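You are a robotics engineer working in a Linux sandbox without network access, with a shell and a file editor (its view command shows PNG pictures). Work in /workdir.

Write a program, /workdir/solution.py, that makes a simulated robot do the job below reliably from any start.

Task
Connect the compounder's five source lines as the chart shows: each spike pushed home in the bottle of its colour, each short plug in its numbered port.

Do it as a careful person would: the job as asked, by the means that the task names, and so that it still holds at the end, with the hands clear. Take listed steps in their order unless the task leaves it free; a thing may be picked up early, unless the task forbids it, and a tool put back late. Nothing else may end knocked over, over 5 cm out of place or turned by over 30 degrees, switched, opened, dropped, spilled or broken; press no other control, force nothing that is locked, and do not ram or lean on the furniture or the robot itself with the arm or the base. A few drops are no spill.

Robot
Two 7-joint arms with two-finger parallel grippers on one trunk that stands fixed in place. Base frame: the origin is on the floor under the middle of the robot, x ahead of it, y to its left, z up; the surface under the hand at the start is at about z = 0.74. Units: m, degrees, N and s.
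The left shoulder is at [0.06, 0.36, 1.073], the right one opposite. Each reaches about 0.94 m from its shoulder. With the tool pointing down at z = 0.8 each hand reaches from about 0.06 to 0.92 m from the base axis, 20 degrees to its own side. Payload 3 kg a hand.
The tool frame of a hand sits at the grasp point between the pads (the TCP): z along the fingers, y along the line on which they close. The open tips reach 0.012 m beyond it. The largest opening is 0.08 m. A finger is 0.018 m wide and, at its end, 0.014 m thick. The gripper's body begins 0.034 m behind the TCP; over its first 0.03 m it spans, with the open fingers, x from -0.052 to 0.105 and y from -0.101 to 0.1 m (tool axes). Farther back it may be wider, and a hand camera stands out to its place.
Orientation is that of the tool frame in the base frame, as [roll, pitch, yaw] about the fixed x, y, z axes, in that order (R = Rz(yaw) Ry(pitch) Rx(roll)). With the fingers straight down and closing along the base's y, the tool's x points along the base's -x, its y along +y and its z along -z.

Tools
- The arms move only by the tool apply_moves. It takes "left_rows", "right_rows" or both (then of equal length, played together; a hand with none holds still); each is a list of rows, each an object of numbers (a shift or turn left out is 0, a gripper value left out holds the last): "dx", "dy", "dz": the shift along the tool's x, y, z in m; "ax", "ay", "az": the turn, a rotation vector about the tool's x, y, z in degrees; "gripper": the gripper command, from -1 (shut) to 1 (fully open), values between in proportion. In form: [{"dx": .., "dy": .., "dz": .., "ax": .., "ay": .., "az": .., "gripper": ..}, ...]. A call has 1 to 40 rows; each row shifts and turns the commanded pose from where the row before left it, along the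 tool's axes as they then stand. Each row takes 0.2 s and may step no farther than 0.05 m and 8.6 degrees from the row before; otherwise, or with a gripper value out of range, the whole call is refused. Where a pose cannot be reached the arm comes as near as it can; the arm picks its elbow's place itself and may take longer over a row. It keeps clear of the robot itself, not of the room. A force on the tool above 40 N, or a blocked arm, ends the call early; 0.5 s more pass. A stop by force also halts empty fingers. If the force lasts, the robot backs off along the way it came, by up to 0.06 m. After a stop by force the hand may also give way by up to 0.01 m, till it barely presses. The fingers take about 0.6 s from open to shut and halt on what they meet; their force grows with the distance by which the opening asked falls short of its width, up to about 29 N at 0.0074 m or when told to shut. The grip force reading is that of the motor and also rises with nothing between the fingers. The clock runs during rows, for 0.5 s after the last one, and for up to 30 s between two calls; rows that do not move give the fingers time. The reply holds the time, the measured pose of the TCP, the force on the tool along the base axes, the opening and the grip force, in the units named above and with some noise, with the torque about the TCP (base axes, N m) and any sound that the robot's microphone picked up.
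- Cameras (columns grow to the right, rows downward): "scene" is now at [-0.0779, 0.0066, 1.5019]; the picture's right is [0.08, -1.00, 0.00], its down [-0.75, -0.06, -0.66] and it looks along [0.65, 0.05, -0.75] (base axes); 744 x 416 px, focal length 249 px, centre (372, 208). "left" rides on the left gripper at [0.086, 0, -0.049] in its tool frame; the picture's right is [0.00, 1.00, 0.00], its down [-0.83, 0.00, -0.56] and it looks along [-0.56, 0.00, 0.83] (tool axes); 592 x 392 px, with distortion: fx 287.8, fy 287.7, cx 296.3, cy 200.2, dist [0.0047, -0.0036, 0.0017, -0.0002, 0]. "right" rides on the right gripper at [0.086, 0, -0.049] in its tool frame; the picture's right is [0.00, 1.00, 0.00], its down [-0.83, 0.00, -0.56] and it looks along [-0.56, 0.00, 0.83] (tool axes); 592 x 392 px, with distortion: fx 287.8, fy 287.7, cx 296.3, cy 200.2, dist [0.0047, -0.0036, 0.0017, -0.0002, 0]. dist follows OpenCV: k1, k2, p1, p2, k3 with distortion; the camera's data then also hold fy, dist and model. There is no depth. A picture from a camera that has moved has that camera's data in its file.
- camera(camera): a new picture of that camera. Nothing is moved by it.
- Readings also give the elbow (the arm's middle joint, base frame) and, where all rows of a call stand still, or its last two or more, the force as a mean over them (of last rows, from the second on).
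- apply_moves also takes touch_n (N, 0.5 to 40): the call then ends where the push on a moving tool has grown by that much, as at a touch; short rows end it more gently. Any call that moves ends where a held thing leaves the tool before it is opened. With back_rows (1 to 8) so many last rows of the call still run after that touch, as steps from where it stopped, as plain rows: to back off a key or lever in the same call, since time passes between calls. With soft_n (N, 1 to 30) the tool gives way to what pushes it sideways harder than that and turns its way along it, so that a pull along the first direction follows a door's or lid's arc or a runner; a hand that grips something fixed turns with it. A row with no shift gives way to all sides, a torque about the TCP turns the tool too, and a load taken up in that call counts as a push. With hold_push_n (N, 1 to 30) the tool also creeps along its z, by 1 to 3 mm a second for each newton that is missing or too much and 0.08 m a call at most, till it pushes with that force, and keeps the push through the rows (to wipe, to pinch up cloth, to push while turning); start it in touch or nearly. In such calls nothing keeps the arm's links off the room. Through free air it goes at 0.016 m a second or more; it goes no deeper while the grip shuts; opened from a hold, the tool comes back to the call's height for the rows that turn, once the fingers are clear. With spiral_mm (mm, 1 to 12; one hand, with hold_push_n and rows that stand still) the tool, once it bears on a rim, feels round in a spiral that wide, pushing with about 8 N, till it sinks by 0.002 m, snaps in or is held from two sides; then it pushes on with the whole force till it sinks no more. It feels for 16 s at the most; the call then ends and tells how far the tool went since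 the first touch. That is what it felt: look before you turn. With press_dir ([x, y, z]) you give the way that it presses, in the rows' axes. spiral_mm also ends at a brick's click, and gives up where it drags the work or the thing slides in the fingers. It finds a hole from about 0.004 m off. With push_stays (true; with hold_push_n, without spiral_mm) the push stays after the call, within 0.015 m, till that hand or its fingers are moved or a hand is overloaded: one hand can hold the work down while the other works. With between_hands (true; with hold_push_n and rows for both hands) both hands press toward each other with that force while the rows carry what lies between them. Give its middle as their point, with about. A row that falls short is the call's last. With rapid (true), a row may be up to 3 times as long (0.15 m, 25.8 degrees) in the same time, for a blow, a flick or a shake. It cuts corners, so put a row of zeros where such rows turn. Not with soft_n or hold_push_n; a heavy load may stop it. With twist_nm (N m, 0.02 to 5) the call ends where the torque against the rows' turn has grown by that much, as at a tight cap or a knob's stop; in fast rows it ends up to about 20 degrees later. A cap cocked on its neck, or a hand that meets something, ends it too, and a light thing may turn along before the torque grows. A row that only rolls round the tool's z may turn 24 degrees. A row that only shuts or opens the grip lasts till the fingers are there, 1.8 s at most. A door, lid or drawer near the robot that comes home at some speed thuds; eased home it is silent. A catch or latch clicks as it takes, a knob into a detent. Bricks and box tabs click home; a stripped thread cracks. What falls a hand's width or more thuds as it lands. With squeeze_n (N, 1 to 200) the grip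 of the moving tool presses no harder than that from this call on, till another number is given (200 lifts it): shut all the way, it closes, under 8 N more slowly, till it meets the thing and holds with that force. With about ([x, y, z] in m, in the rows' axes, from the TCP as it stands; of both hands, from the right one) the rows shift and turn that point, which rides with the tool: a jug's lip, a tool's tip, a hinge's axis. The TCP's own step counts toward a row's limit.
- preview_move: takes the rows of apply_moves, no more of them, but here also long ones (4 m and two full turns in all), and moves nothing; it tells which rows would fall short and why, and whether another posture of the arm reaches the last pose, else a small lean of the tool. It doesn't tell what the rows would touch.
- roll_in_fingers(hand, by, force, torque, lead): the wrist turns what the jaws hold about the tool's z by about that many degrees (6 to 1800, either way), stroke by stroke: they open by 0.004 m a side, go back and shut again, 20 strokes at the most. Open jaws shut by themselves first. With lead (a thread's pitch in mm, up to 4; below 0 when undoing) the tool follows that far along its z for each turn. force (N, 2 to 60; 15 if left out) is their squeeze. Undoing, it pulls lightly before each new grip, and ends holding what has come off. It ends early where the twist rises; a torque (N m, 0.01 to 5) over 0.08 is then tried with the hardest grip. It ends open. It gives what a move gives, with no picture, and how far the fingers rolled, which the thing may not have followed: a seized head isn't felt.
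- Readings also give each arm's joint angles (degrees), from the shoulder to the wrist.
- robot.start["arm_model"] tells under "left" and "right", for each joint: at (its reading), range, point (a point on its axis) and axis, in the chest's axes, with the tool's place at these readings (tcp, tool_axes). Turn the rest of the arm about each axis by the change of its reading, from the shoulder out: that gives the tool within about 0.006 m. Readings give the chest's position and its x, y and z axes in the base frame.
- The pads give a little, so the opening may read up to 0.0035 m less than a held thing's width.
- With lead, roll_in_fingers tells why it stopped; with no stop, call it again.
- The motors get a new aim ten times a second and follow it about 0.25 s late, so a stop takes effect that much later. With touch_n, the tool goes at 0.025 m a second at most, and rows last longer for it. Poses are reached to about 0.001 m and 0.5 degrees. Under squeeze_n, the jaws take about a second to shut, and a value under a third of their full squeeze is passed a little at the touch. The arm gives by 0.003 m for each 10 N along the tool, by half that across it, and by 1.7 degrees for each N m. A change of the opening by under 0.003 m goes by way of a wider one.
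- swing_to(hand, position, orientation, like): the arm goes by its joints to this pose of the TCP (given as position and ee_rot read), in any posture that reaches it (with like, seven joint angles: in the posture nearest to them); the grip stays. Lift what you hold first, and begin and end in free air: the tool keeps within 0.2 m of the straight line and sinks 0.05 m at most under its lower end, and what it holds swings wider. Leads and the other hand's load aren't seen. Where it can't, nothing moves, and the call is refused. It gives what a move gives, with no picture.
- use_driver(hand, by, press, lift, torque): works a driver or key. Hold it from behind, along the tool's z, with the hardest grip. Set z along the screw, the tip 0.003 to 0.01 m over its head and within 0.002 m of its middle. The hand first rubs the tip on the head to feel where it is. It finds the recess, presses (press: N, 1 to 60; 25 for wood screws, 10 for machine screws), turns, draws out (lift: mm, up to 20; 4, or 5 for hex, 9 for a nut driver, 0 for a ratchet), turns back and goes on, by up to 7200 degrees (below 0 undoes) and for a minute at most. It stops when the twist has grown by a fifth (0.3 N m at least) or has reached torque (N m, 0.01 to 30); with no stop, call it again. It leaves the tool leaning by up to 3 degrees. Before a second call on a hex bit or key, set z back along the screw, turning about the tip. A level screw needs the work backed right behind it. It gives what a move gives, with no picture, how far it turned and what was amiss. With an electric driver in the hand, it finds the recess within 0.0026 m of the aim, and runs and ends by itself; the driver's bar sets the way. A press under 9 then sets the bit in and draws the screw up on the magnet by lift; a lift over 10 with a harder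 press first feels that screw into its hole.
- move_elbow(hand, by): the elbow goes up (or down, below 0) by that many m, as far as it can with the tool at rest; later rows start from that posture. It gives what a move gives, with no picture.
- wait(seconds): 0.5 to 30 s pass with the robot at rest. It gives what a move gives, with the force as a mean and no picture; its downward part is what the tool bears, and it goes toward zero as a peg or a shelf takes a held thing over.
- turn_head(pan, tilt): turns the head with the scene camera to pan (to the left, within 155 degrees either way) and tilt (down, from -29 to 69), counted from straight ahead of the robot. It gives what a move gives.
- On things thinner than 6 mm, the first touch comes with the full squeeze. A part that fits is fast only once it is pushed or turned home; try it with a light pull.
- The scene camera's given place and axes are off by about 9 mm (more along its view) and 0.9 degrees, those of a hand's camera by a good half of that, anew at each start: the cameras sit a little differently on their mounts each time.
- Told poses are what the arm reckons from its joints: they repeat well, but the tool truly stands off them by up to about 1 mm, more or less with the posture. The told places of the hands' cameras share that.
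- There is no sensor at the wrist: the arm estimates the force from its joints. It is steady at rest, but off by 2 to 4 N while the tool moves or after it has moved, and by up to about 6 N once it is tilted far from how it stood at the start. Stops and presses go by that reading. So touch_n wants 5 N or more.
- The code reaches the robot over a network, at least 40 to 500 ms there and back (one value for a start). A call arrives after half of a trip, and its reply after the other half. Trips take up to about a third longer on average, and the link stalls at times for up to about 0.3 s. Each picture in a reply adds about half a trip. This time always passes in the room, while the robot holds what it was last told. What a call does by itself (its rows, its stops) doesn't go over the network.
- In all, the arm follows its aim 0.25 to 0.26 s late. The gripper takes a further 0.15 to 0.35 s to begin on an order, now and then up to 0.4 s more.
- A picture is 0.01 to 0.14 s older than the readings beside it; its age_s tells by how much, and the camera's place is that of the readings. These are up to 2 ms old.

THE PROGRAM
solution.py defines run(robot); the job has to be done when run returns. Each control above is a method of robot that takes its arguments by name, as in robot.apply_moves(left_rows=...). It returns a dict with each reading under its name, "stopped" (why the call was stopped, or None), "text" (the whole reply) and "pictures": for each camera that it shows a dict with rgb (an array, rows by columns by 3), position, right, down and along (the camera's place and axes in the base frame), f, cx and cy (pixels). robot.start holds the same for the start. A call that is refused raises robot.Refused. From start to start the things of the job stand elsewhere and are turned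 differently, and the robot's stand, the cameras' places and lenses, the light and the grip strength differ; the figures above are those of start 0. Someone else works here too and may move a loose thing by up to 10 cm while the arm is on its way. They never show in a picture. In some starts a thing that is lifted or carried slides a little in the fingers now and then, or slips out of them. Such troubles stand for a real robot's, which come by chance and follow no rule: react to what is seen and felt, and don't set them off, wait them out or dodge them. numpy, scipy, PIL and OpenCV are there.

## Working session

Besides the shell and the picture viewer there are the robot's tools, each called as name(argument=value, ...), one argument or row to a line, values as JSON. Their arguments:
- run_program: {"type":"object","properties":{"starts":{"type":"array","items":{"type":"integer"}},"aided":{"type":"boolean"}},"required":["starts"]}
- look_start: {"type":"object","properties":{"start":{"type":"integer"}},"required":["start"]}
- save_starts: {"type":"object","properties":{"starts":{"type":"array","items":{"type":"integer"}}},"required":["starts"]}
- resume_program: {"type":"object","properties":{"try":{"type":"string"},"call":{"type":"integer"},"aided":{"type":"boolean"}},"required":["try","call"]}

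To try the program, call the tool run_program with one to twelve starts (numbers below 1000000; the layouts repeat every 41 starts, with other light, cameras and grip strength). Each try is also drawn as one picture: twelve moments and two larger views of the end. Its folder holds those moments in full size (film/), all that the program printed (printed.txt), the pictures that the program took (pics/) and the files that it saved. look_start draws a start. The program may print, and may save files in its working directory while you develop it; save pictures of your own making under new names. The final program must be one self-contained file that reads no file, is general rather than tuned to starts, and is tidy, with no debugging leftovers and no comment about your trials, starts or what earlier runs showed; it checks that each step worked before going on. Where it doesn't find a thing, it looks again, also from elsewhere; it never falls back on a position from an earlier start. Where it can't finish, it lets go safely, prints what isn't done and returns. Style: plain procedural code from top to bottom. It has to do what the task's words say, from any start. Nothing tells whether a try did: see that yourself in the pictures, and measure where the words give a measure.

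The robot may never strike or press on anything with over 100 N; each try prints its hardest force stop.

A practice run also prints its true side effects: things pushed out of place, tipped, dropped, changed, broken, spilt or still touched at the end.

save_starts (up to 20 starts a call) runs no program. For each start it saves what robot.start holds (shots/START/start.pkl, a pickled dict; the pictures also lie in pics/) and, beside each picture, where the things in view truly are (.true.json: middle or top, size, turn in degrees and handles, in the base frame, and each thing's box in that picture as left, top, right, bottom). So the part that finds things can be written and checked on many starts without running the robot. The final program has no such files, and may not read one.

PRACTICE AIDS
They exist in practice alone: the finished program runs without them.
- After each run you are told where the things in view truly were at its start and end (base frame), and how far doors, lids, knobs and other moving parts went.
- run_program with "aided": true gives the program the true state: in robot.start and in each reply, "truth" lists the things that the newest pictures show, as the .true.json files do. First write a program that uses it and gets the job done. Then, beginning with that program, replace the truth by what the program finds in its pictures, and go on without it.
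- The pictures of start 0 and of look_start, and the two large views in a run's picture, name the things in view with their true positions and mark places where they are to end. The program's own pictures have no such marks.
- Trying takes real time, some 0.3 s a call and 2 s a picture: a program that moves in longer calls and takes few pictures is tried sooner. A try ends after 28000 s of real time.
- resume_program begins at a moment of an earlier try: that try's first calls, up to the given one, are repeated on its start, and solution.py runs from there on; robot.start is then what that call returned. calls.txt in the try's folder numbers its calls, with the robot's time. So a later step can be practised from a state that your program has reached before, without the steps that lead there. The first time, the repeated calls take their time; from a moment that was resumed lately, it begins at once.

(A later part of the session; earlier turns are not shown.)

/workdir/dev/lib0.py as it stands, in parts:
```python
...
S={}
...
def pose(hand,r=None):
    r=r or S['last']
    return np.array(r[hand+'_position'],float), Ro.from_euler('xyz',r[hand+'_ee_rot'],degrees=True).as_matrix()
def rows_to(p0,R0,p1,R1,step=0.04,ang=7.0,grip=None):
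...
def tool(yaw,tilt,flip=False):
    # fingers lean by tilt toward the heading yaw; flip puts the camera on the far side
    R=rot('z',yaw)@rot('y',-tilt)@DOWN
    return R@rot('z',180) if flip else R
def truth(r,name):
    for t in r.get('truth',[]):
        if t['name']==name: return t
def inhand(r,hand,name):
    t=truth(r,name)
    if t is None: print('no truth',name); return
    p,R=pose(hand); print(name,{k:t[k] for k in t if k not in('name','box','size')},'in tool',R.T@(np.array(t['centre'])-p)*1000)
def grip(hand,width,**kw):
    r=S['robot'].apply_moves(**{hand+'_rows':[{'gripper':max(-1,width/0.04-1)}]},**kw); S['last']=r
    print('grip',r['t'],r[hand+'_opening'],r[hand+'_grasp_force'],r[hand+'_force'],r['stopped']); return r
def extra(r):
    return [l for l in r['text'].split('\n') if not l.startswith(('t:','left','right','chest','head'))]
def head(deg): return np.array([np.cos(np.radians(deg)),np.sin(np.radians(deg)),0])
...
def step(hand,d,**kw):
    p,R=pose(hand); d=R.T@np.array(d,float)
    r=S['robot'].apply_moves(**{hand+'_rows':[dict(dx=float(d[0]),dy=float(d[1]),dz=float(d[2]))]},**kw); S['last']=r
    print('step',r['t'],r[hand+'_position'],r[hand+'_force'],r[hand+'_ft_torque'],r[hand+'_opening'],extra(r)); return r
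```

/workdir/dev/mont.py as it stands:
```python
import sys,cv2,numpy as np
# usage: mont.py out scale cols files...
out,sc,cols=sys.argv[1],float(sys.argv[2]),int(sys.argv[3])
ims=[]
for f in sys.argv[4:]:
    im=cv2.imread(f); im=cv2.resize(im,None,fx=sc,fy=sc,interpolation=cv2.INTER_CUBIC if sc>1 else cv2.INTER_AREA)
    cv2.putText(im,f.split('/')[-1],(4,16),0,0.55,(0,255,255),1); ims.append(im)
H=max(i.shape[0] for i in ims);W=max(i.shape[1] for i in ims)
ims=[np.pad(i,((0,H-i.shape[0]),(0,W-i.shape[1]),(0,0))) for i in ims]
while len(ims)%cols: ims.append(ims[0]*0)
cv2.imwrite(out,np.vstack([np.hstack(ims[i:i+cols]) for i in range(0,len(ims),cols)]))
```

View /workdir/v/a.png

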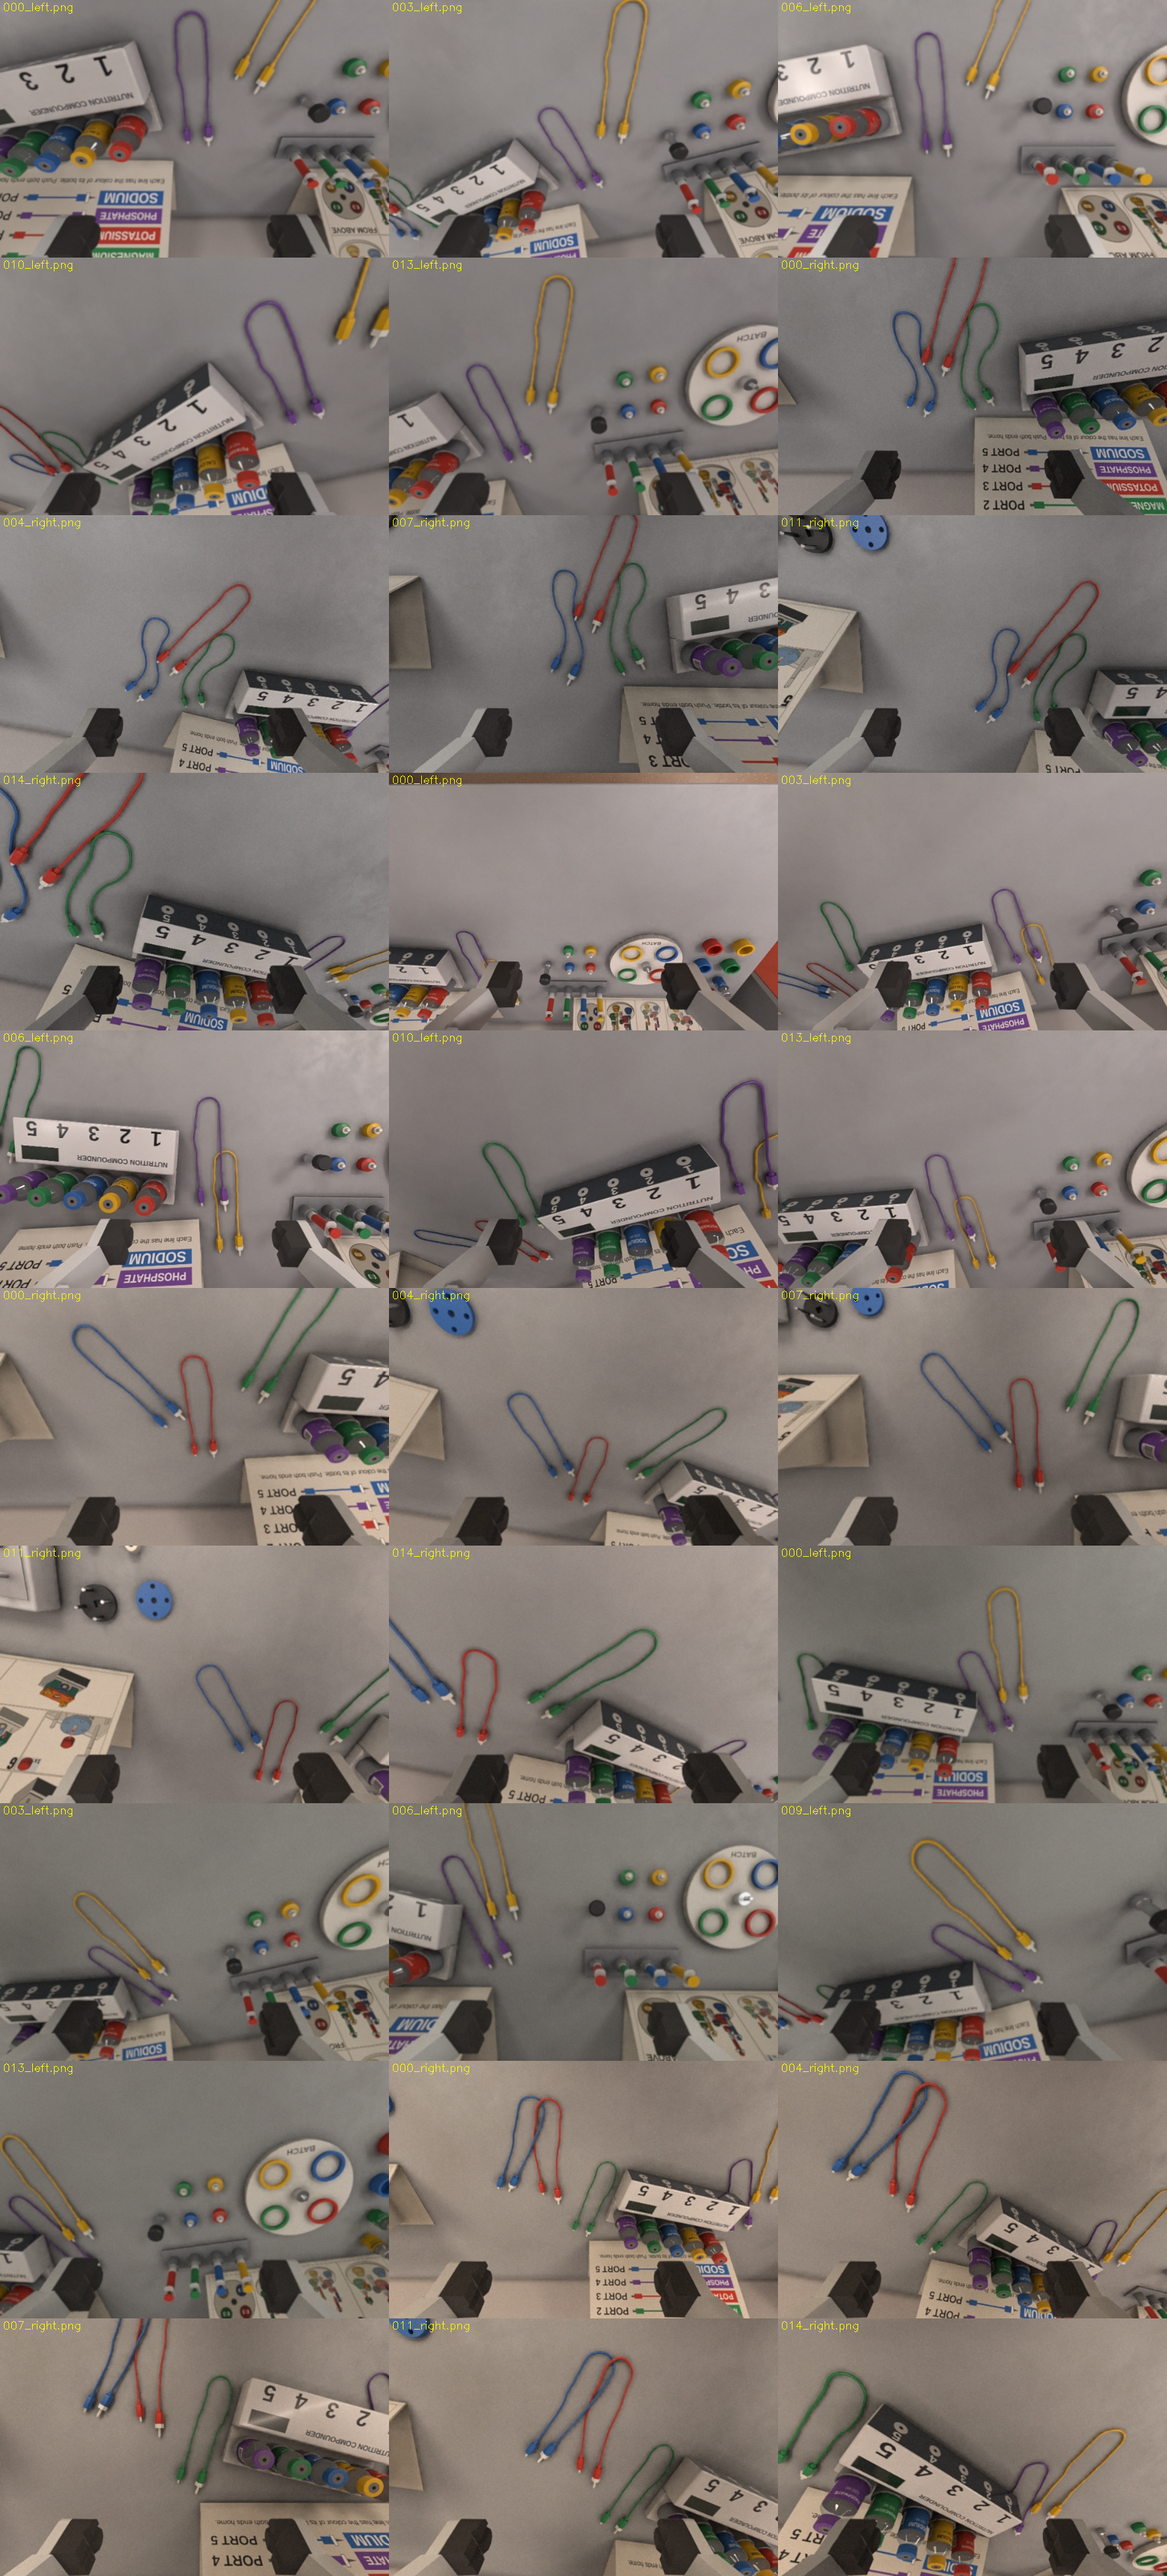

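View /workdir/v/b.png

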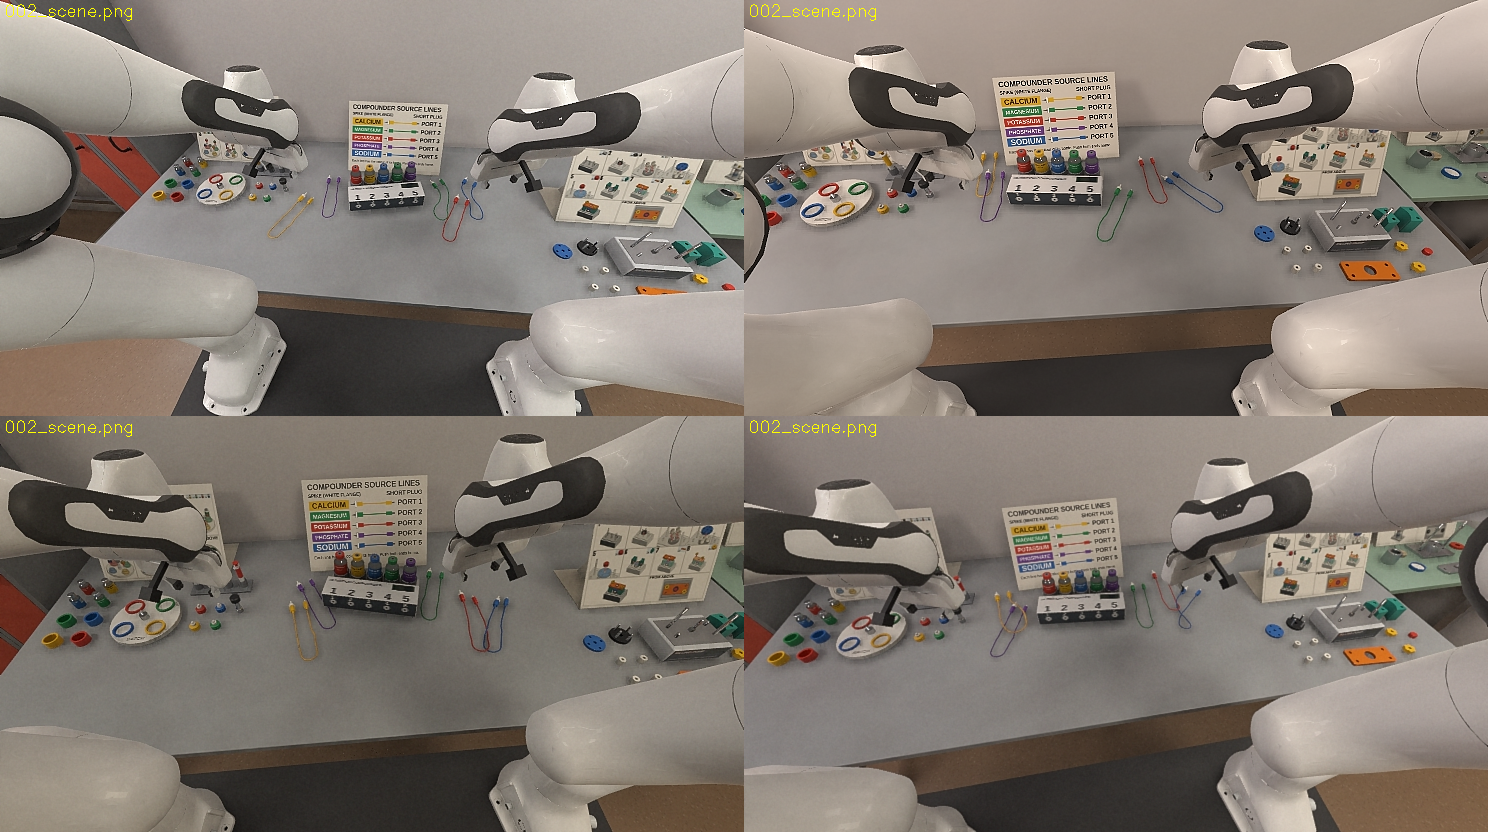

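```bash
cd /workdir; python - <<'E'
import pickle,numpy as np
np.set_printoptions(precision=4,suppress=True,linewidth=200)
print(pickle.load(open('dev/x0.pkl','rb')))
d=pickle.load(open('shots/0/start.pkl','rb'))
for h in('left','right'): print(d['arm_model'][h]['range'])
E
cat dev/e5.py; cat dev/geo3.py | head -40; timeout 100 python dev/kin2.py | head -30
```

```text
[ 0.5845  0.0253  0.1859  0.7709  0.057   0.1239  0.0568  0.0003  0.007  -0.0002 -0.0037  0.0029  0.0087 -0.0036]
[[-164.0, 164.0], [-99.0, 99.0], [-164.0, 164.0], [6.0, 174.0], [-164.0, 164.0], [-33.0, 179.0], [-209.0, 119.0]]
[[-164.0, 164.0], [-99.0, 99.0], [-164.0, 164.0], [6.0, 174.0], [-164.0, 164.0], [-33.0, 179.0], [-209.0, 119.0]]
def run(robot):
    S['robot']=robot; S['last']=robot.start
    step('right',-0.002*Z)
    grip('right',0.03)
    p,R=pose('right')
    move('right',p-0.04*head(10))
    snap('right','r0')
    move('right',p-0.14*head(10)+0.06*Z)
    snap('right','r1')
    swing('right',[0.5,-0.05,0.95],tool(0,0),like=[24.3, 7.7, 10.8, 128.0, -1.5, 44.3, 36.2])
    r=snap('right','r2'); t=truth(r,'red line plug'); print(t)
    snap('scene','s0')
import sys; sys.path.insert(0,'dev')
from geo import *
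x=pickle.load(open('dev/x0.pkl','rb')); m=x[8:]
e=np.array([np.cos(np.radians(-23)),np.sin(np.radians(-23)),0]); f=np.array([-e[1],e[0],0])
ims=[]
for k in (5,8):
  for o in ([0.664,-0.271,0.7475],[0.645,-0.311,0.7465]):
    im=rect(V[k],np.array(o),e,-f,(0.045,0.015),0.0001,m)
    for i in range(0,901,50): cv2.line(im,(i,0),(i,12 if i%100!=50 else 25),(255,255,0),1)
    for i in range(0,301,50): cv2.line(im,(0,i),(12,i),(255,255,0),1)
    ims.append(im)
cv2.imwrite('v/a.png',np.vstack([np.hstack(ims[:2]),np.hstack(ims[2:])])[:,:,::-1])
cv2.imwrite('v/b.png',np.vstack([cv2.resize(cv2.convertScaleAbs(V[k]['c']['rgb'][280:392,100:500],alpha=2.0),None,fx=4,fy=4,interpolation=cv2.INTER_CUBIC) for k in (11,12,4)])[:,:,::-1])
0.69 -0.2 -20 [  82.   92.  -56.  108.   83.  -33. -162.] mg 0 el [ 0.17 -0.06  1.02] wr [ 0.49 -0.15  0.8 ] | [  73.   50.  -49.  119. -116.   48.   -2.] mg 48 el [ 0.2  -0.11  1.23] wr [ 0.49 -0.13  0.97] | 
0.69 -0.2 0 none | [  89.   75.  -67.  121. -142.   39.   43.] mg 22 el [ 0.14 -0.05  1.12] wr [ 0.48 -0.14  0.95] | 
0.69 -0.2 20 none | [-63.  83.  69. 123. 150.  45. -58.] mg 14 el [ 0.27 -0.61  1.08] wr [ 0.52 -0.34  0.93] | 
0.69 -0.2 40 none | [-51.  57.  57. 120. 127.  43. -13.] mg 37 el [ 0.3  -0.54  1.21] wr [ 0.54 -0.35  0.97] | 
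0.78 -0.2 -20 [ 79.  99. -84.  98. -82.   4.   2.] mg 0 el [ 0.2  -0.07  1.02] wr [ 0.59 -0.13  0.97] | [  55.   53.  -40.  101. -118.   47.   -9.] mg 46 el [ 0.27 -0.15  1.21] wr [ 0.58 -0.14  0.97] | 
0.78 -0.2 0 none | [  73.   76.  -65.  103. -144.   35.   38.] mg 20 el [ 0.22 -0.08  1.12] wr [ 0.57 -0.15  0.95] | 
0.78 -0.2 20 none | [-51.  82.  68. 104. 150.  38. -50.] mg 14 el [ 0.32 -0.56  1.09] wr [ 0.61 -0.33  0.94] | 
0.78 -0.2 40 [ -42.   94.   59.   92.  -73.  -33. -199.] mg 0 el [ 0.34 -0.52  1.01] wr [ 0.6  -0.31  0.8 ] | [-36.  58.  48. 102. 123.  42.  -0.] mg 41 el [ 0.34 -0.48  1.2 ] wr [ 0.62 -0.33  0.97] | 
0.69 0 -20 [ 77.  58. -43.  98. -89.  51. -27.] mg 41 el [ 0.18 -0.08  1.19] wr [0.48 0.03 0.96] | [  48.   47.   -7.   99. -110.   72.  -30.] mg 52 el [ 0.26 -0.15  1.23] wr [0.48 0.03 0.96] | 
0.69 0 0 [  86.   94.  -58.   92.   79.  -33. -166.] mg 0 el [ 0.15 -0.05  1.01] wr [ 0.48 -0.02  0.8 ] | [  79.   56.  -47.  104. -121.   43.   -2.] mg 43 el [ 0.18 -0.08  1.2 ] wr [ 0.48 -0.    0.97] | 
0.69 0 20 none | [  94.   78.  -66.  106. -147.   38.   45.] mg 17 el [ 0.12 -0.04  1.11] wr [ 0.47 -0.01  0.95] | 
0.69 0 40 none | [-34.  78.  67. 106. 147.  37. -45.] mg 17 el [ 0.36 -0.47  1.11] wr [ 0.57 -0.18  0.95] | 
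0.78 0 -20 [ 62.  65. -38.  79. -90.  49. -34.] mg 34 el [ 0.25 -0.11  1.15] wr [0.57 0.02 0.96] | [  36.   57.    1.   80. -116.   68.  -38.] mg 42 el [ 0.31 -0.18  1.18] wr [0.57 0.02 0.95] | 
0.78 0 0 [ 81.  99. -86.  81. -89.   5.   7.] mg 0 el [ 0.19 -0.07  1.02] wr [0.57 0.01 0.97] | [  61.   60.  -38.   86. -124.   41.   -9.] mg 39 el [ 0.25 -0.12  1.17] wr [ 0.57 -0.01  0.97] | 
0.78 0 20 none | [  79.   86.  -69.   86. -149.   31.   48.] mg 13 el [ 0.19 -0.06  1.07] wr [ 0.56 -0.01  0.94] | 
0.78 0 40 none | [-21.  74.  59.  86. 140.  32. -25.] mg 24 el [ 0.38 -0.41  1.12] wr [ 0.65 -0.16  0.96] | 
0.69 0.25 -20 none | none | 
0.69 0.25 0 [ 67.  76. -33.  52. -85.  47. -47.] mg 23 el [ 0.23 -0.08  1.08] wr [0.48 0.19 0.95] | [  49.   72.    6.   53. -118.   62.  -50.] mg 27 el [ 0.27 -0.11  1.09] wr [0.48 0.18 0.94] | 
0.69 0.25 20 [ 82.  92. -77.  59. -82.  12. -13.] mg 7 el [ 0.19 -0.06  1.04] wr [0.5  0.16 0.97] | [  59.   66.  -18.   63. -130.   40.  -24.] mg 33 el [ 0.25 -0.1   1.13] wr [0.51 0.15 0.97] | 
0.69 0.25 40 none | [  80.   84.  -63.   61. -149.   26.   37.] mg 15 el [ 0.19 -0.06  1.07] wr [0.5  0.16 0.96] | 
0.78 0.25 -20 none | none | 
0.78 0.25 0 none | none | 
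0.78 0.25 20 none | none | 
0.78 0.25 40 none | none | 
```

```bash
cd /workdir; cat > dev/lib1.py <<'E'
import warnings; warnings.simplefilter('ignore')
O=np.array([0.5845,0.0253,0]); YAW=10.65; EX,EY=head(YAW),head(YAW+90)
def port(k): return O+(3-k)*0.057*EY+0.7709*Z
def bottle(k): return O+(3-k)*0.0568*EY+0.1239*EX+0.866*Z
def mv(hand,p,R=None,grip=None,step=0.04,ang=7.0,**kw):
    p0,R0=pose(hand); R=R0 if R is None else R
    rows=rows_to(p0,R0,np.array(p,float),R,step,ang,None if grip is None else max(-1,grip/0.04-1))
    for i in range(0,len(rows),40):
        r=S['robot'].apply_moves(**{hand+'_rows':rows[i:i+40]},**kw); S['last']=r
        if r['stopped']: break
    e=np.linalg.norm(pose(hand)[0]-p)
    if r['stopped'] or e>0.003 or extra(r): print('mv',r['t'],pose(hand)[0],round(e,4),r[hand+'_force'],extra(r))
    return r
def T(name,cams=('scene','left','right')):
    for c in cams:
        t=truth(S['robot'].camera(camera=c),name)
        if t: return t
def show(name,cams=('scene','left','right')):
    t=T(name,cams); print(name,t and (t['centre'],t.get('yaw'),t.get('tilt')))
def yawof(hand):
    R=pose(hand)[1]; return np.degrees(np.arctan2(-R[1,0],-R[0,0]))
def turn(hand,p,yaw,tilt=0,grip=None,y0=None):
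    y0=yawof(hand) if y0 is None else y0; p0=pose(hand)[0]; n=int(abs(yaw-y0)//120)+1
    for i in range(1,n+1): mv(hand,p0+(np.array(p)-p0)*i/n,tool(y0+(yaw-y0)*i/n,tilt),grip=grip)
def pick(hand,c,h,back,w=0.028):
    g=np.array([c[0],c[1],0])-back*head(h)
    turn(hand,g+0.85*Z,h,grip=w); mv(hand,g+0.765*Z)
    r=mv(hand,g+0.748*Z,step=0.003,touch_n=6)
    z=pose(hand)[0][2]; mv(hand,g+(z+0.0015)*Z)
    grip(hand,0)
def plug_in(hand,k):
    p=port(k)+0.005*Z
    mv(hand,p-0.04*EX+0.05*Z,tool(YAW,0)); mv(hand,p-0.04*EX); mv(hand,p-0.034*EX)
    S['robot'].camera(camera=hand)
    for i in range(10):
        r=step(hand,0.002*EX)
        if 'snap' in r['text'] or r[hand+'_force'][0]<-22: break
    S['robot'].camera(camera=hand)
E
cat > dev/e7.py <<'E'
def run(robot):
    S['robot']=robot; S['last']=robot.start
    mv('right',[0.4,-0.45,1.05])
    h='left'
    pick(h,[0.605,0.335],-23,0.008)
    r=robot.camera(camera=h); inhand(r,h,'yellow line plug')
    mv(h,pose(h)[0]+0.1*Z); r=robot.camera(camera=h); inhand(r,h,'yellow line plug')
    mv(h,[0.50,0.42,1.27],tool(-40,0)); show('yellow line spike'); robot.camera(camera=h)
    robot.wait(seconds=2); show('yellow line spike')
    mv(h,[0.46,0.48,1.27],tool(-70,0)); show('yellow line spike')
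    mv(h,[0.47,0.45,1.17]); show('yellow line spike')
    mv(h,[0.50,0.15,0.83],tool(-10,0)); show('yellow line spike')
    r=robot.camera(camera=h); inhand(r,h,'yellow line plug')
    plug_in(h,1)
    show('yellow line plug')
E
cat dev/lib0.py dev/lib1.py dev/e7.py > solution.py
```

```text
(no output)
```

run_program(
  starts=[0],
  aided=true,
)

```text
start 0: the program ran to its end; ended at 43 s after 37 calls; force stops 0; side effects: sl yellow line plug is still touched; picture: runs/009_start0/film.png
truly, at the start (base frame, m): red source line middle [0.536, -0.242, 0.743]; red line spike middle [0.664, -0.271, 0.747], turned -113.0 degrees; red line plug middle [0.645, -0.311, 0.746], turned -113.0 degrees; yellow source line middle [0.496, 0.404, 0.743]; yellow line spike middle [0.624, 0.374, 0.747], turned -113.0 degrees; yellow line plug middle [0.605, 0.335, 0.746], turned -113.0 degrees; blue source line middle [0.648, -0.331, 0.743]; blue line spike middle [0.78, -0.323, 0.747], turned -118.0 degrees; blue line plug middle [0.757, -0.361, 0.746], turned -118.0 degrees; green source line middle [0.635, -0.211, 0.743]; green line spike middle [0.745, -0.178, 0.747], turned -61.0 degrees; green line plug middle [0.764, -0.218, 0.746], turned -61.0 degrees; purple source line middle [0.614, 0.255, 0.743]; purple line spike middle [0.742, 0.286, 0.747], turned -86.0 degrees; purple line plug middle [0.743, 0.242, 0.746], turned -86.0 degrees; potassium bottle middle [0.688, 0.152, 0.814], turned -80.0 degrees
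truly, at the end (base frame, m): red source line middle [0.536, -0.242, 0.743]; red line spike middle [0.664, -0.271, 0.747], turned -113.0 degrees; red line plug middle [0.645, -0.311, 0.746], turned -113.0 degrees; yellow source line middle [0.418, 0.234, 0.746]; yellow line spike middle [0.456, 0.428, 0.747], turned -18.0 degrees; yellow line plug middle [0.548, 0.133, 0.768], turned -80.0 degrees; blue source line middle [0.648, -0.331, 0.743]; blue line spike middle [0.78, -0.323, 0.747], turned -118.0 degrees; blue line plug middle [0.757, -0.361, 0.746], turned -118.0 degrees; green source line middle [0.635, -0.211, 0.743]; green line spike middle [0.745, -0.178, 0.747], turned -61.0 degrees; green line plug middle [0.764, -0.218, 0.746], turned -61.0 degrees; purple source line middle [0.614, 0.255, 0.743]; nutrition compounder middle [0.665, 0.032, 0.771], turned -80.0 degrees; calcium bottle middle [0.698, 0.096, 0.814], turned -80.0 degrees; sodium bottle middle [0.708, 0.04, 0.814], turned -80.0 degrees
mv 7.6 [0.598  0.3377 0.7518] 0.0038 [0.3, 1.5, 0.5] ["stopped in row 6 (left hand): the force on the tool changed by as much as was asked; the commanded pose now lies on the row's line, as far along as the tool got"]
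grip 10.0 0.0137 28.9 [1.6, 1.4, 0.0] None
yellow line plug {'centre': [0.605, 0.335, 0.746], 'yaw': -113.0, 'tilt': 90, 'foot_top_z': [0.74, 0.753]} in tool [-8.0897  0.0358  7.3284]
yellow line plug {'centre': [0.605, 0.336, 0.846], 'yaw': -113.0, 'tilt': 90, 'foot_top_z': [0.84, 0.853]} in tool [-7.7736 -0.1986  6.7136]
yellow line spike ([0.559, 0.441, 0.876], 31.0, 24)
yellow line spike ([0.467, 0.469, 0.858], 41.0, 5)
yellow line spike ([0.455, 0.504, 0.858], 7.0, 11)
yellow line spike ([0.452, 0.542, 0.766], 13.0, 5)
yellow line spike ([0.459, 0.489, 0.747], -16.0, 90)
yellow line plug {'centre': [0.505, 0.149, 0.823], 'yaw': -100.0, 'tilt': 90, 'foot_top_z': [0.816, 0.829]} in tool [-7.0972 -0.3516  6.3747]
step 32.7 [0.5322, 0.1313, 0.7763] [0.1, 0.3, -0.1] [-0.04, -0.1, 0.09] 0.0137 []
step 33.8 [0.5337, 0.1324, 0.7765] [0.8, -0.2, 0.2] [-0.09, -0.07, 0.13] 0.0137 []
step 34.9 [0.5356, 0.1324, 0.7765] [-0.2, -0.2, 0.8] [-0.08, -0.08, 0.09] 0.0137 []
step 35.9 [0.5376, 0.1326, 0.7765] [0.0, -0.4, 0.9] [-0.07, 0.04, 0.06] 0.0137 []
step 36.9 [0.5394, 0.1325, 0.7764] [-0.5, -0.5, 0.3] [-0.11, 0.0, 0.06] 0.0137 []
step 37.8 [0.5401, 0.1329, 0.7765] [-5.2, -2.3, 0.4] [0.04, -0.09, 0.11] 0.0137 []
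step 38.8 [0.5401, 0.133, 0.7764] [-10.9, -2.2, 2.5] [0.05, -0.09, 0.15] 0.0137 []
step 40.0 [0.5402, 0.1328, 0.7761] [-16.1, -1.9, 3.8] [0.08, -0.15, 0.2] 0.0137 []
step 41.0 [0.5402, 0.1324, 0.7755] [-18.5, -2.0, 4.6] [0.0, -0.08, 0.1] 0.0137 []
step 42.0 [0.5404, 0.1323, 0.7752] [-22.9, -2.2, 4.5] [-0.07, 0.11, 0.16] 0.0137 []
yellow line plug ([0.548, 0.133, 0.768], -80.0, 89)
```

```bash
cd /workdir; ls runs/009_start0/pics | grep png; cat runs/009_start0/calls.txt | cut -c1-100
```

```text
000_left.png
000_right.png
000_scene.png
008_left.png
011_left.png
013_scene.png
014_left.png
016_scene.png
018_scene.png
020_scene.png
022_scene.png
023_left.png
027_left.png
040_left.png
041_scene.png
1 2.3 s apply_moves
2 4.0 s apply_moves
3 5.5 s apply_moves
4 7.6 s apply_moves
5 8.6 s apply_moves
6 10.0 s apply_moves
7 10.3 s camera
8 11.8 s apply_moves
9 12.1 s camera
10 15.3 s apply_moves
11 15.6 s camera
12 16.1 s camera
13 19.0 s wait
14 19.3 s camera
15 21.2 s apply_moves
16 21.5 s camera
17 23.0 s apply_moves
18 23.3 s camera
19 26.8 s apply_moves
20 27.1 s camera
21 27.6 s camera
22 29.1 s apply_moves
23 30.3 s apply_moves
24 31.3 s apply_moves
25 31.6 s camera
26 32.7 s apply_moves
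27 33.8 s apply_moves
28 34.9 s apply_moves
29 35.9 s apply_moves
30 36.9 s apply_moves
31 37.8 s apply_moves
32 38.8 s apply_moves
33 40.0 s apply_moves
34 41.0 s apply_moves
35 42.0 s apply_moves
36 42.3 s camera
37 42.7 s camera
```

View /workdir/runs/009_start0/film.png

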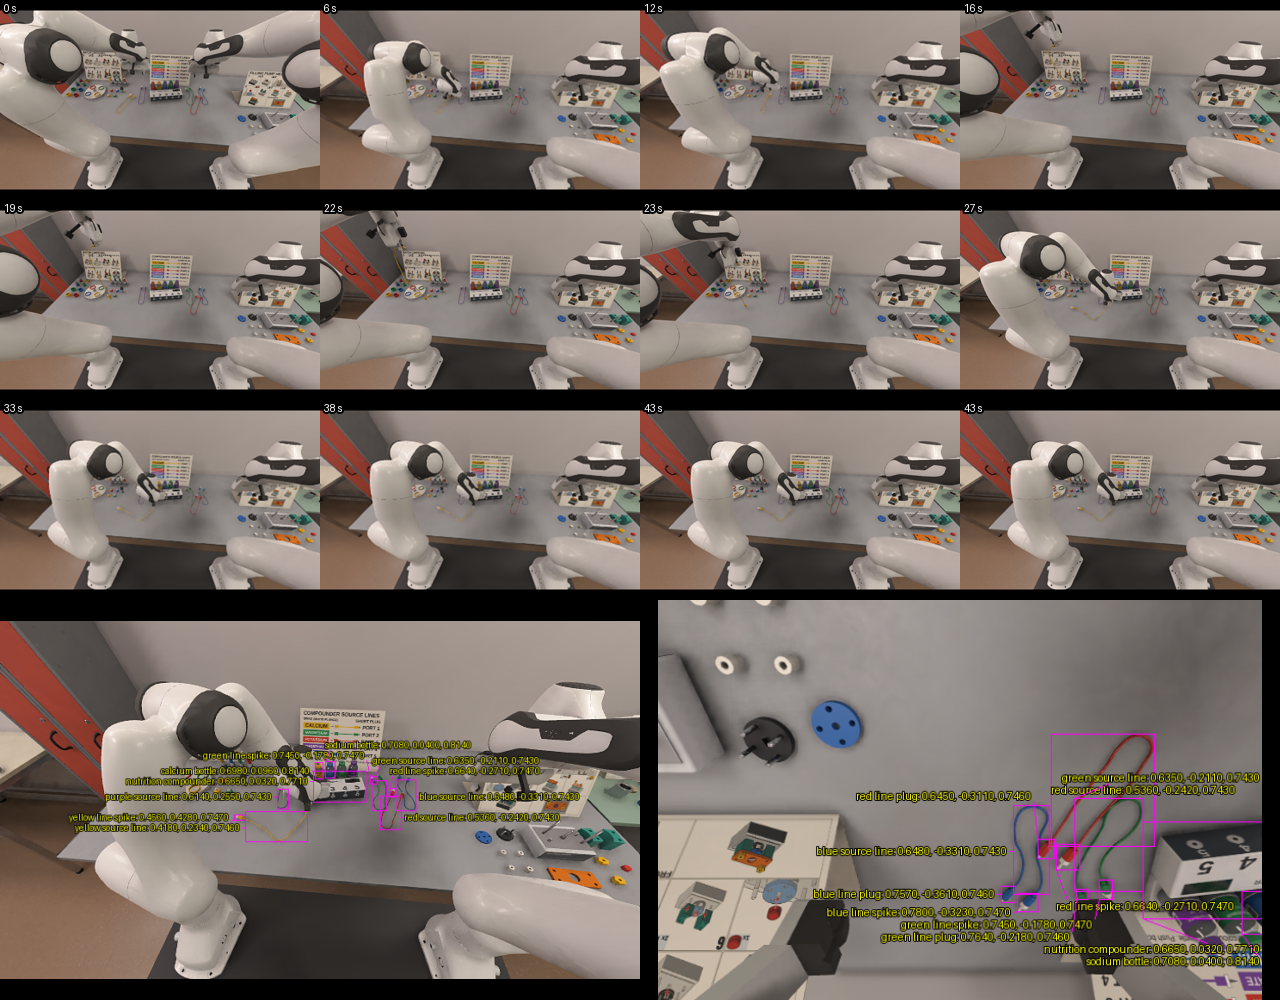

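```bash
cd /workdir; python dev/mont.py v/a.png 1.3 2 runs/009_start0/pics/{008,014,027,040}_left.png
```

```text
(no output)
```

View /workdir/v/a.png

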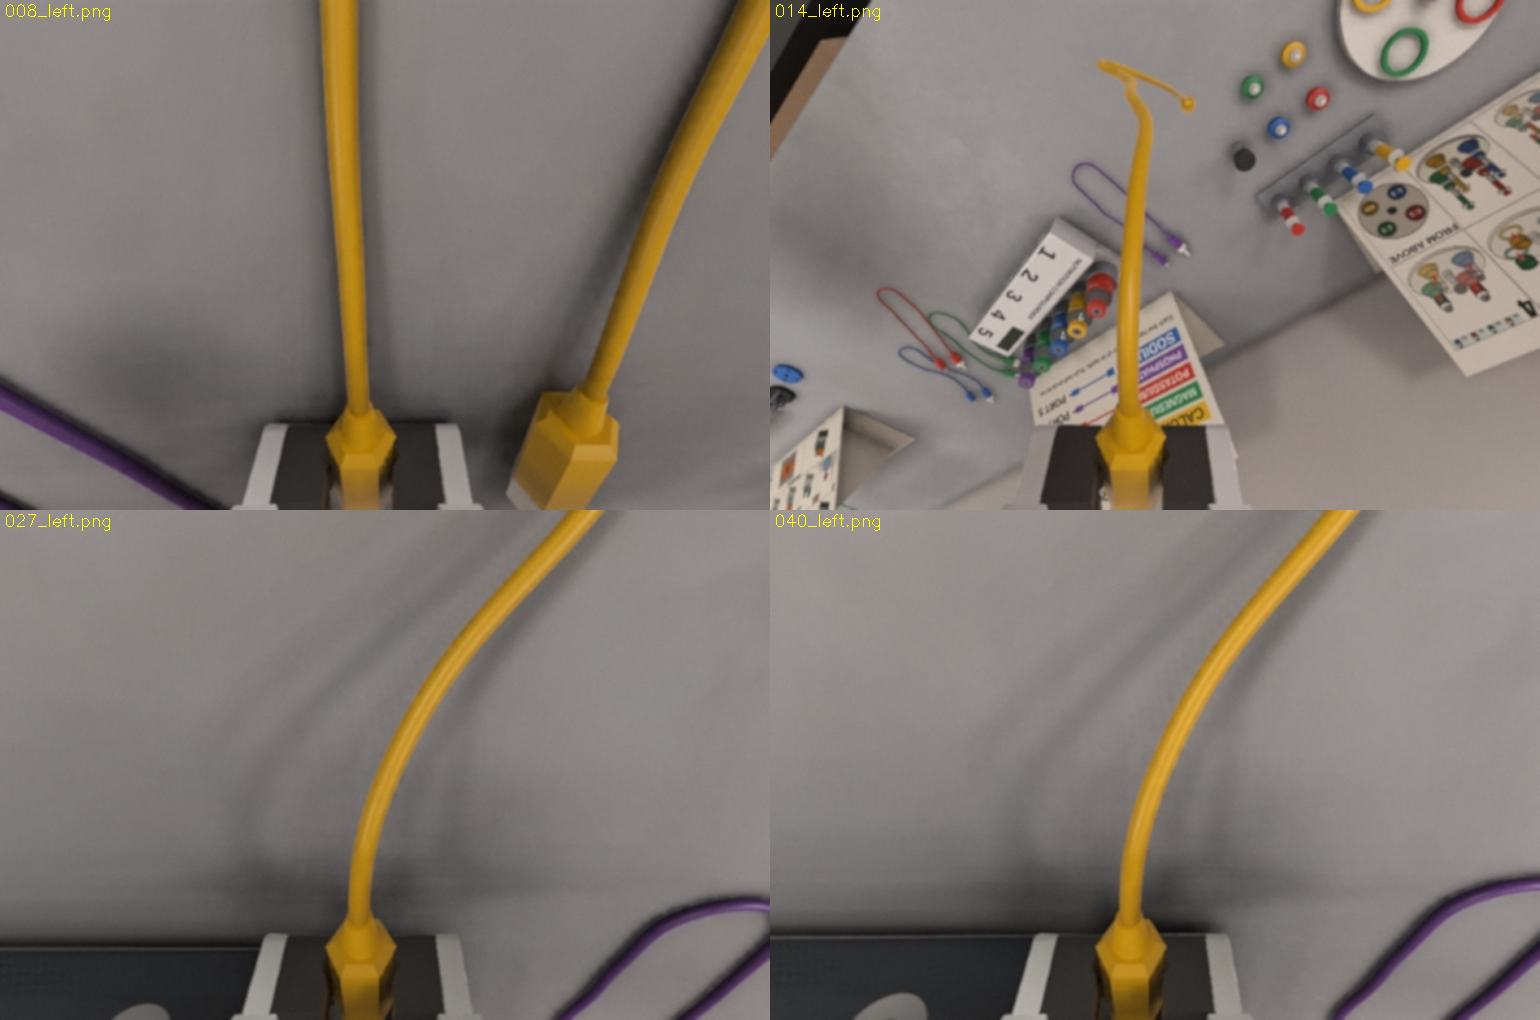

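```bash
cd /workdir; cat > dev/e8.py <<'E'
def run(robot):
    S['robot']=robot; S['last']=robot.wait(seconds=0.5)
    h='left'
    step(h,0.008*EX)
    r=robot.apply_moves(left_rows=[{}]*3,hold_push_n=18,spiral_mm=4,press_dir=[-1,0,0]); S['last']=r
    print(r['t'],r['left_position'],r['left_force'],extra(r))
    r=robot.camera(camera='scene'); inhand(r,h,'yellow line plug')
    for i in range(10):
        r=step(h,-0.0015*EX)
E
cat dev/lib0.py dev/lib1.py dev/e8.py > solution.py
```

```text
(no output)
```

resume_program(
  try="runs/009_start0",
  call=25,
  aided=true,
)

```text
start 0: the program ran to its end; ended at 62 s after 14 calls; force stops 0; side effects: sl yellow line plug is still touched; picture: runs/010_start0/film.png
truly, at the start (base frame, m): red source line middle [0.536, -0.242, 0.743]; red line spike middle [0.664, -0.271, 0.747], turned -113.0 degrees; red line plug middle [0.645, -0.311, 0.746], turned -113.0 degrees; yellow source line middle [0.496, 0.404, 0.743]; yellow line spike middle [0.624, 0.374, 0.747], turned -113.0 degrees; yellow line plug middle [0.605, 0.335, 0.746], turned -113.0 degrees; blue source line middle [0.648, -0.331, 0.743]; blue line spike middle [0.78, -0.323, 0.747], turned -118.0 degrees; blue line plug middle [0.757, -0.361, 0.746], turned -118.0 degrees; green source line middle [0.635, -0.211, 0.743]; green line spike middle [0.745, -0.178, 0.747], turned -61.0 degrees; green line plug middle [0.764, -0.218, 0.746], turned -61.0 degrees; purple source line middle [0.614, 0.255, 0.743]; purple line spike middle [0.742, 0.286, 0.747], turned -86.0 degrees; purple line plug middle [0.743, 0.242, 0.746], turned -86.0 degrees; potassium bottle middle [0.688, 0.152, 0.814], turned -80.0 degrees
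truly, at the end (base frame, m): red source line middle [0.536, -0.242, 0.743]; red line spike middle [0.664, -0.271, 0.747], turned -113.0 degrees; red line plug middle [0.645, -0.311, 0.746], turned -113.0 degrees; yellow source line middle [0.412, 0.231, 0.747]; yellow line spike middle [0.456, 0.424, 0.747], turned -18.0 degrees; yellow line plug middle [0.536, 0.13, 0.771], turned -79.0 degrees; blue source line middle [0.648, -0.331, 0.743]; blue line spike middle [0.78, -0.323, 0.747], turned -118.0 degrees; blue line plug middle [0.757, -0.361, 0.746], turned -118.0 degrees; green source line middle [0.635, -0.211, 0.743]; green line spike middle [0.745, -0.178, 0.747], turned -61.0 degrees; green line plug middle [0.764, -0.218, 0.746], turned -61.0 degrees; purple source line middle [0.614, 0.255, 0.743]; nutrition compounder middle [0.665, 0.032, 0.771], turned -80.0 degrees; calcium bottle middle [0.698, 0.096, 0.814], turned -80.0 degrees; sodium bottle middle [0.708, 0.04, 0.814], turned -80.0 degrees
step 34.0 [0.5374, 0.1325, 0.7765] [-0.3, 0.0, 1.0] [-0.07, -0.01, 0.08] 0.0137 []
51.6 [0.5405, 0.1317, 0.7764] [-6.2, 1.0, -0.6] ['the left tool went since the first touch: [0.0003, -0.0013, 0.0005]']
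yellow line plug {'centre': [0.548, 0.132, 0.77], 'yaw': -79.0, 'tilt': 90, 'foot_top_z': [0.763, 0.776]} in tool [-7.4384 -1.0401  6.3944]
step 53.1 [0.5405, 0.1318, 0.7767] [-4.0, 0.7, -1.2] [-0.31, 0.11, 0.05] 0.0137 []
step 54.2 [0.5404, 0.132, 0.7769] [0.0, 1.6, -1.1] [-0.18, 0.07, 0.09] 0.0137 []
step 55.2 [0.5393, 0.1306, 0.7769] [0.9, 1.7, -0.2] [-0.22, 0.03, 0.12] 0.0137 []
step 56.2 [0.5373, 0.1306, 0.777] [1.2, 0.3, 0.1] [-0.06, 0.16, 0.1] 0.0137 []
step 57.2 [0.5364, 0.1306, 0.777] [0.9, 0.4, 0.6] [-0.03, 0.08, 0.06] 0.0137 []
step 58.2 [0.535, 0.1303, 0.7768] [0.4, 0.1, 0.2] [-0.05, -0.04, 0.08] 0.0137 []
step 59.3 [0.5331, 0.1295, 0.7779] [0.9, 0.7, 0.1] [-0.02, 0.04, 0.11] 0.0137 []
step 60.3 [0.5315, 0.1298, 0.7774] [1.9, 0.5, 0.8] [-0.09, 0.25, 0.12] 0.0137 []
step 61.3 [0.5299, 0.1296, 0.7772] [2.5, 0.7, 0.7] [-0.08, 0.27, 0.09] 0.0137 []
step 62.3 [0.529, 0.1296, 0.7774] [1.9, 0.7, 0.8] [-0.11, 0.3, 0.03] 0.0137 []
```

```bash
cd /workdir; sed -i 's/^O=np.array.*/O=np.array([0.586,0.0175,0]); YAW=10.4; EX,EY=head(YAW),head(YAW+90)/' dev/lib1.py
cat > dev/e8.py <<'E'
def run(robot):
    S['robot']=robot; S['last']=robot.wait(seconds=0.5)
    h='left'
    p=port(1)+0.0065*Z
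    mv(h,p-0.03*EX,tool(YAW,0))
    for i in range(10):
        r=step(h,0.002*EX)
        if 'snap' in r['text'] or r[h+'_force'][0]<-18: break
    r=robot.camera(camera='scene'); inhand(r,h,'yellow line plug')
    for i in range(2): r=step(h,0.001*EX)
    r=robot.camera(camera='scene'); inhand(r,h,'yellow line plug')
    for i in range(14):
        r=step(h,-0.0015*EX)
    # 2.5 mm off, with the spiral
    mv(h,p-0.028*EX+0.002*EY+0.0015*Z,tool(YAW,0))
    r=robot.apply_moves(left_rows=[{}]*3,hold_push_n=18,spiral_mm=4,press_dir=[-1,0,0]); S['last']=r
    print(r['t'],r['left_position'],r['left_force'],extra(r))
    r=robot.camera(camera='scene'); inhand(r,h,'yellow line plug')
E
cat dev/lib0.py dev/lib1.py dev/e8.py > solution.py
```

```text
(no output)
```

resume_program(
  try="runs/009_start0",
  call=25,
  aided=true,
)

```text
start 0: the program ran to its end; ended at 65 s after 31 calls; force stops 0; side effects: sl yellow line plug is still touched; picture: runs/011_start0/film.png
truly, at the start (base frame, m): red source line middle [0.536, -0.242, 0.743]; red line spike middle [0.664, -0.271, 0.747], turned -113.0 degrees; red line plug middle [0.645, -0.311, 0.746], turned -113.0 degrees; yellow source line middle [0.496, 0.404, 0.743]; yellow line spike middle [0.624, 0.374, 0.747], turned -113.0 degrees; yellow line plug middle [0.605, 0.335, 0.746], turned -113.0 degrees; blue source line middle [0.648, -0.331, 0.743]; blue line spike middle [0.78, -0.323, 0.747], turned -118.0 degrees; blue line plug middle [0.757, -0.361, 0.746], turned -118.0 degrees; green source line middle [0.635, -0.211, 0.743]; green line spike middle [0.745, -0.178, 0.747], turned -61.0 degrees; green line plug middle [0.764, -0.218, 0.746], turned -61.0 degrees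; purple source line middle [0.614, 0.255, 0.743]; purple line spike middle [0.742, 0.286, 0.747], turned -86.0 degrees; purple line plug middle [0.743, 0.242, 0.746], turned -86.0 degrees; potassium bottle middle [0.688, 0.152, 0.814], turned -80.0 degrees
truly, at the end (base frame, m): red source line middle [0.536, -0.242, 0.743]; red line spike middle [0.664, -0.271, 0.747], turned -113.0 degrees; red line plug middle [0.645, -0.311, 0.746], turned -113.0 degrees; yellow source line middle [0.424, 0.225, 0.747]; yellow line spike middle [0.455, 0.419, 0.747], turned -17.0 degrees; yellow line plug middle [0.557, 0.128, 0.772], turned -80.0 degrees; blue source line middle [0.648, -0.331, 0.743]; blue line spike middle [0.78, -0.323, 0.747], turned -118.0 degrees; blue line plug middle [0.757, -0.361, 0.746], turned -118.0 degrees; green source line middle [0.635, -0.211, 0.743]; green line spike middle [0.745, -0.178, 0.747], turned -61.0 degrees; green line plug middle [0.764, -0.218, 0.746], turned -61.0 degrees; purple source line middle [0.614, 0.255, 0.743]; nutrition compounder middle [0.665, 0.032, 0.771], turned -80.0 degrees; calcium bottle middle [0.698, 0.096, 0.814], turned -80.0 degrees; sodium bottle middle [0.708, 0.04, 0.814], turned -80.0 degrees
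 37.1 [0.5417, 0.1255, 0.778] [-3.7, 1.8, 2.5] [-0.01, -0.09, 0.08] 0.0137 []
step 38.1 [0.5434, 0.126, 0.7779] [-5.4, 0.9, 3.6] [-0.08, -0.3, 0.2] 0.0137 []
step 39.1 [0.5439, 0.1261, 0.7779] [-7.3, 0.7, 4.1] [-0.1, -0.2, 0.19] 0.0137 []
step 40.1 [0.545, 0.1262, 0.7781] [-8.8, 0.8, 3.9] [0.03, -0.2, 0.17] 0.0137 []
step 41.1 [0.5463, 0.1266, 0.778] [-12.5, 1.3, 6.4] [-0.04, -0.19, 0.08] 0.0137 []
step 42.1 [0.5489, 0.1271, 0.7781] [-10.2, 0.6, 6.4] [0.04, -0.23, 0.22] 0.0137 ['heard: snap']
yellow line plug {'centre': [0.556, 0.128, 0.771], 'yaw': -79.0, 'tilt': 90, 'foot_top_z': [0.765, 0.778]} in tool [-7.1444 -0.471   7.0969]
step 43.5 [0.5497, 0.1274, 0.778] [-10.2, 0.5, 5.8] [0.05, -0.32, 0.15] 0.0137 []
step 44.5 [0.5502, 0.1275, 0.7781] [-13.8, 0.4, 6.6] [0.06, -0.27, 0.11] 0.0137 []
yellow line plug {'centre': [0.557, 0.128, 0.771], 'yaw': -79.0, 'tilt': 90, 'foot_top_z': [0.765, 0.778]} in tool [-6.7896 -0.797   7.0828]
step 46.0 [0.5502, 0.1275, 0.778] [-9.0, -0.1, 5.3] [0.02, -0.28, 0.1] 0.0137 []
step 47.1 [0.5502, 0.1275, 0.778] [-6.3, -0.2, 4.4] [-0.03, -0.27, 0.09] 0.0137 []
step 48.1 [0.5502, 0.1275, 0.778] [-1.5, 1.6, 3.6] [0.02, -0.38, 0.07] 0.0137 []
step 49.1 [0.5501, 0.1275, 0.778] [1.5, 1.5, 2.4] [-0.01, -0.35, 0.09] 0.0137 []
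step 50.2 [0.5495, 0.1274, 0.7779] [5.8, 1.3, 1.0] [0.01, -0.25, 0.12] 0.0137 []
step 51.1 [0.548, 0.127, 0.7779] [6.8, 1.0, 0.3] [0.15, -0.18, 0.11] 0.0137 []
step 52.2 [0.5466, 0.1267, 0.7778] [7.0, 1.2, 0.2] [0.1, -0.16, 0.07] 0.0137 []
step 53.2 [0.5423, 0.1256, 0.7778] [0.5, 0.7, 1.6] [0.01, -0.1, 0.06] 0.0137 ['heard: pop']
step 54.3 [0.5402, 0.1244, 0.7766] [-0.2, -0.7, 0.0] [0.15, -0.08, 0.19] 0.0137 []
step 55.3 [0.5384, 0.1248, 0.7771] [-0.2, -0.6, 0.1] [0.0, -0.08, 0.15] 0.0137 []
step 56.3 [0.5376, 0.1247, 0.7773] [-0.1, -1.1, 0.5] [0.12, 0.01, 0.13] 0.0137 []
step 57.3 [0.5357, 0.1247, 0.7773] [-0.3, -1.0, 1.0] [0.07, -0.02, 0.07] 0.0137 []
step 58.2 [0.5348, 0.1235, 0.7771] [-0.6, -0.8, 0.6] [0.08, -0.12, 0.11] 0.0137 []
step 59.3 [0.5334, 0.1236, 0.7771] [0.1, -0.6, 0.7] [0.15, -0.06, 0.17] 0.0137 []
64.5 [0.5503, 0.1275, 0.7785] [-1.9, 0.1, 0.5] ['the left tool went since the first touch: [0.0066, 0.0011, 0.0002]', 'heard: snap', 'stopped in row 3 (left hand): it sank and bears again, or is held from two sides; the commanded pose is now the measured one']
yellow line plug {'centre': [0.557, 0.128, 0.772], 'yaw': -80.0, 'tilt': 89, 'foot_top_z': [0.765, 0.779]} in tool [-6.7703 -0.6841  6.4098]
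```

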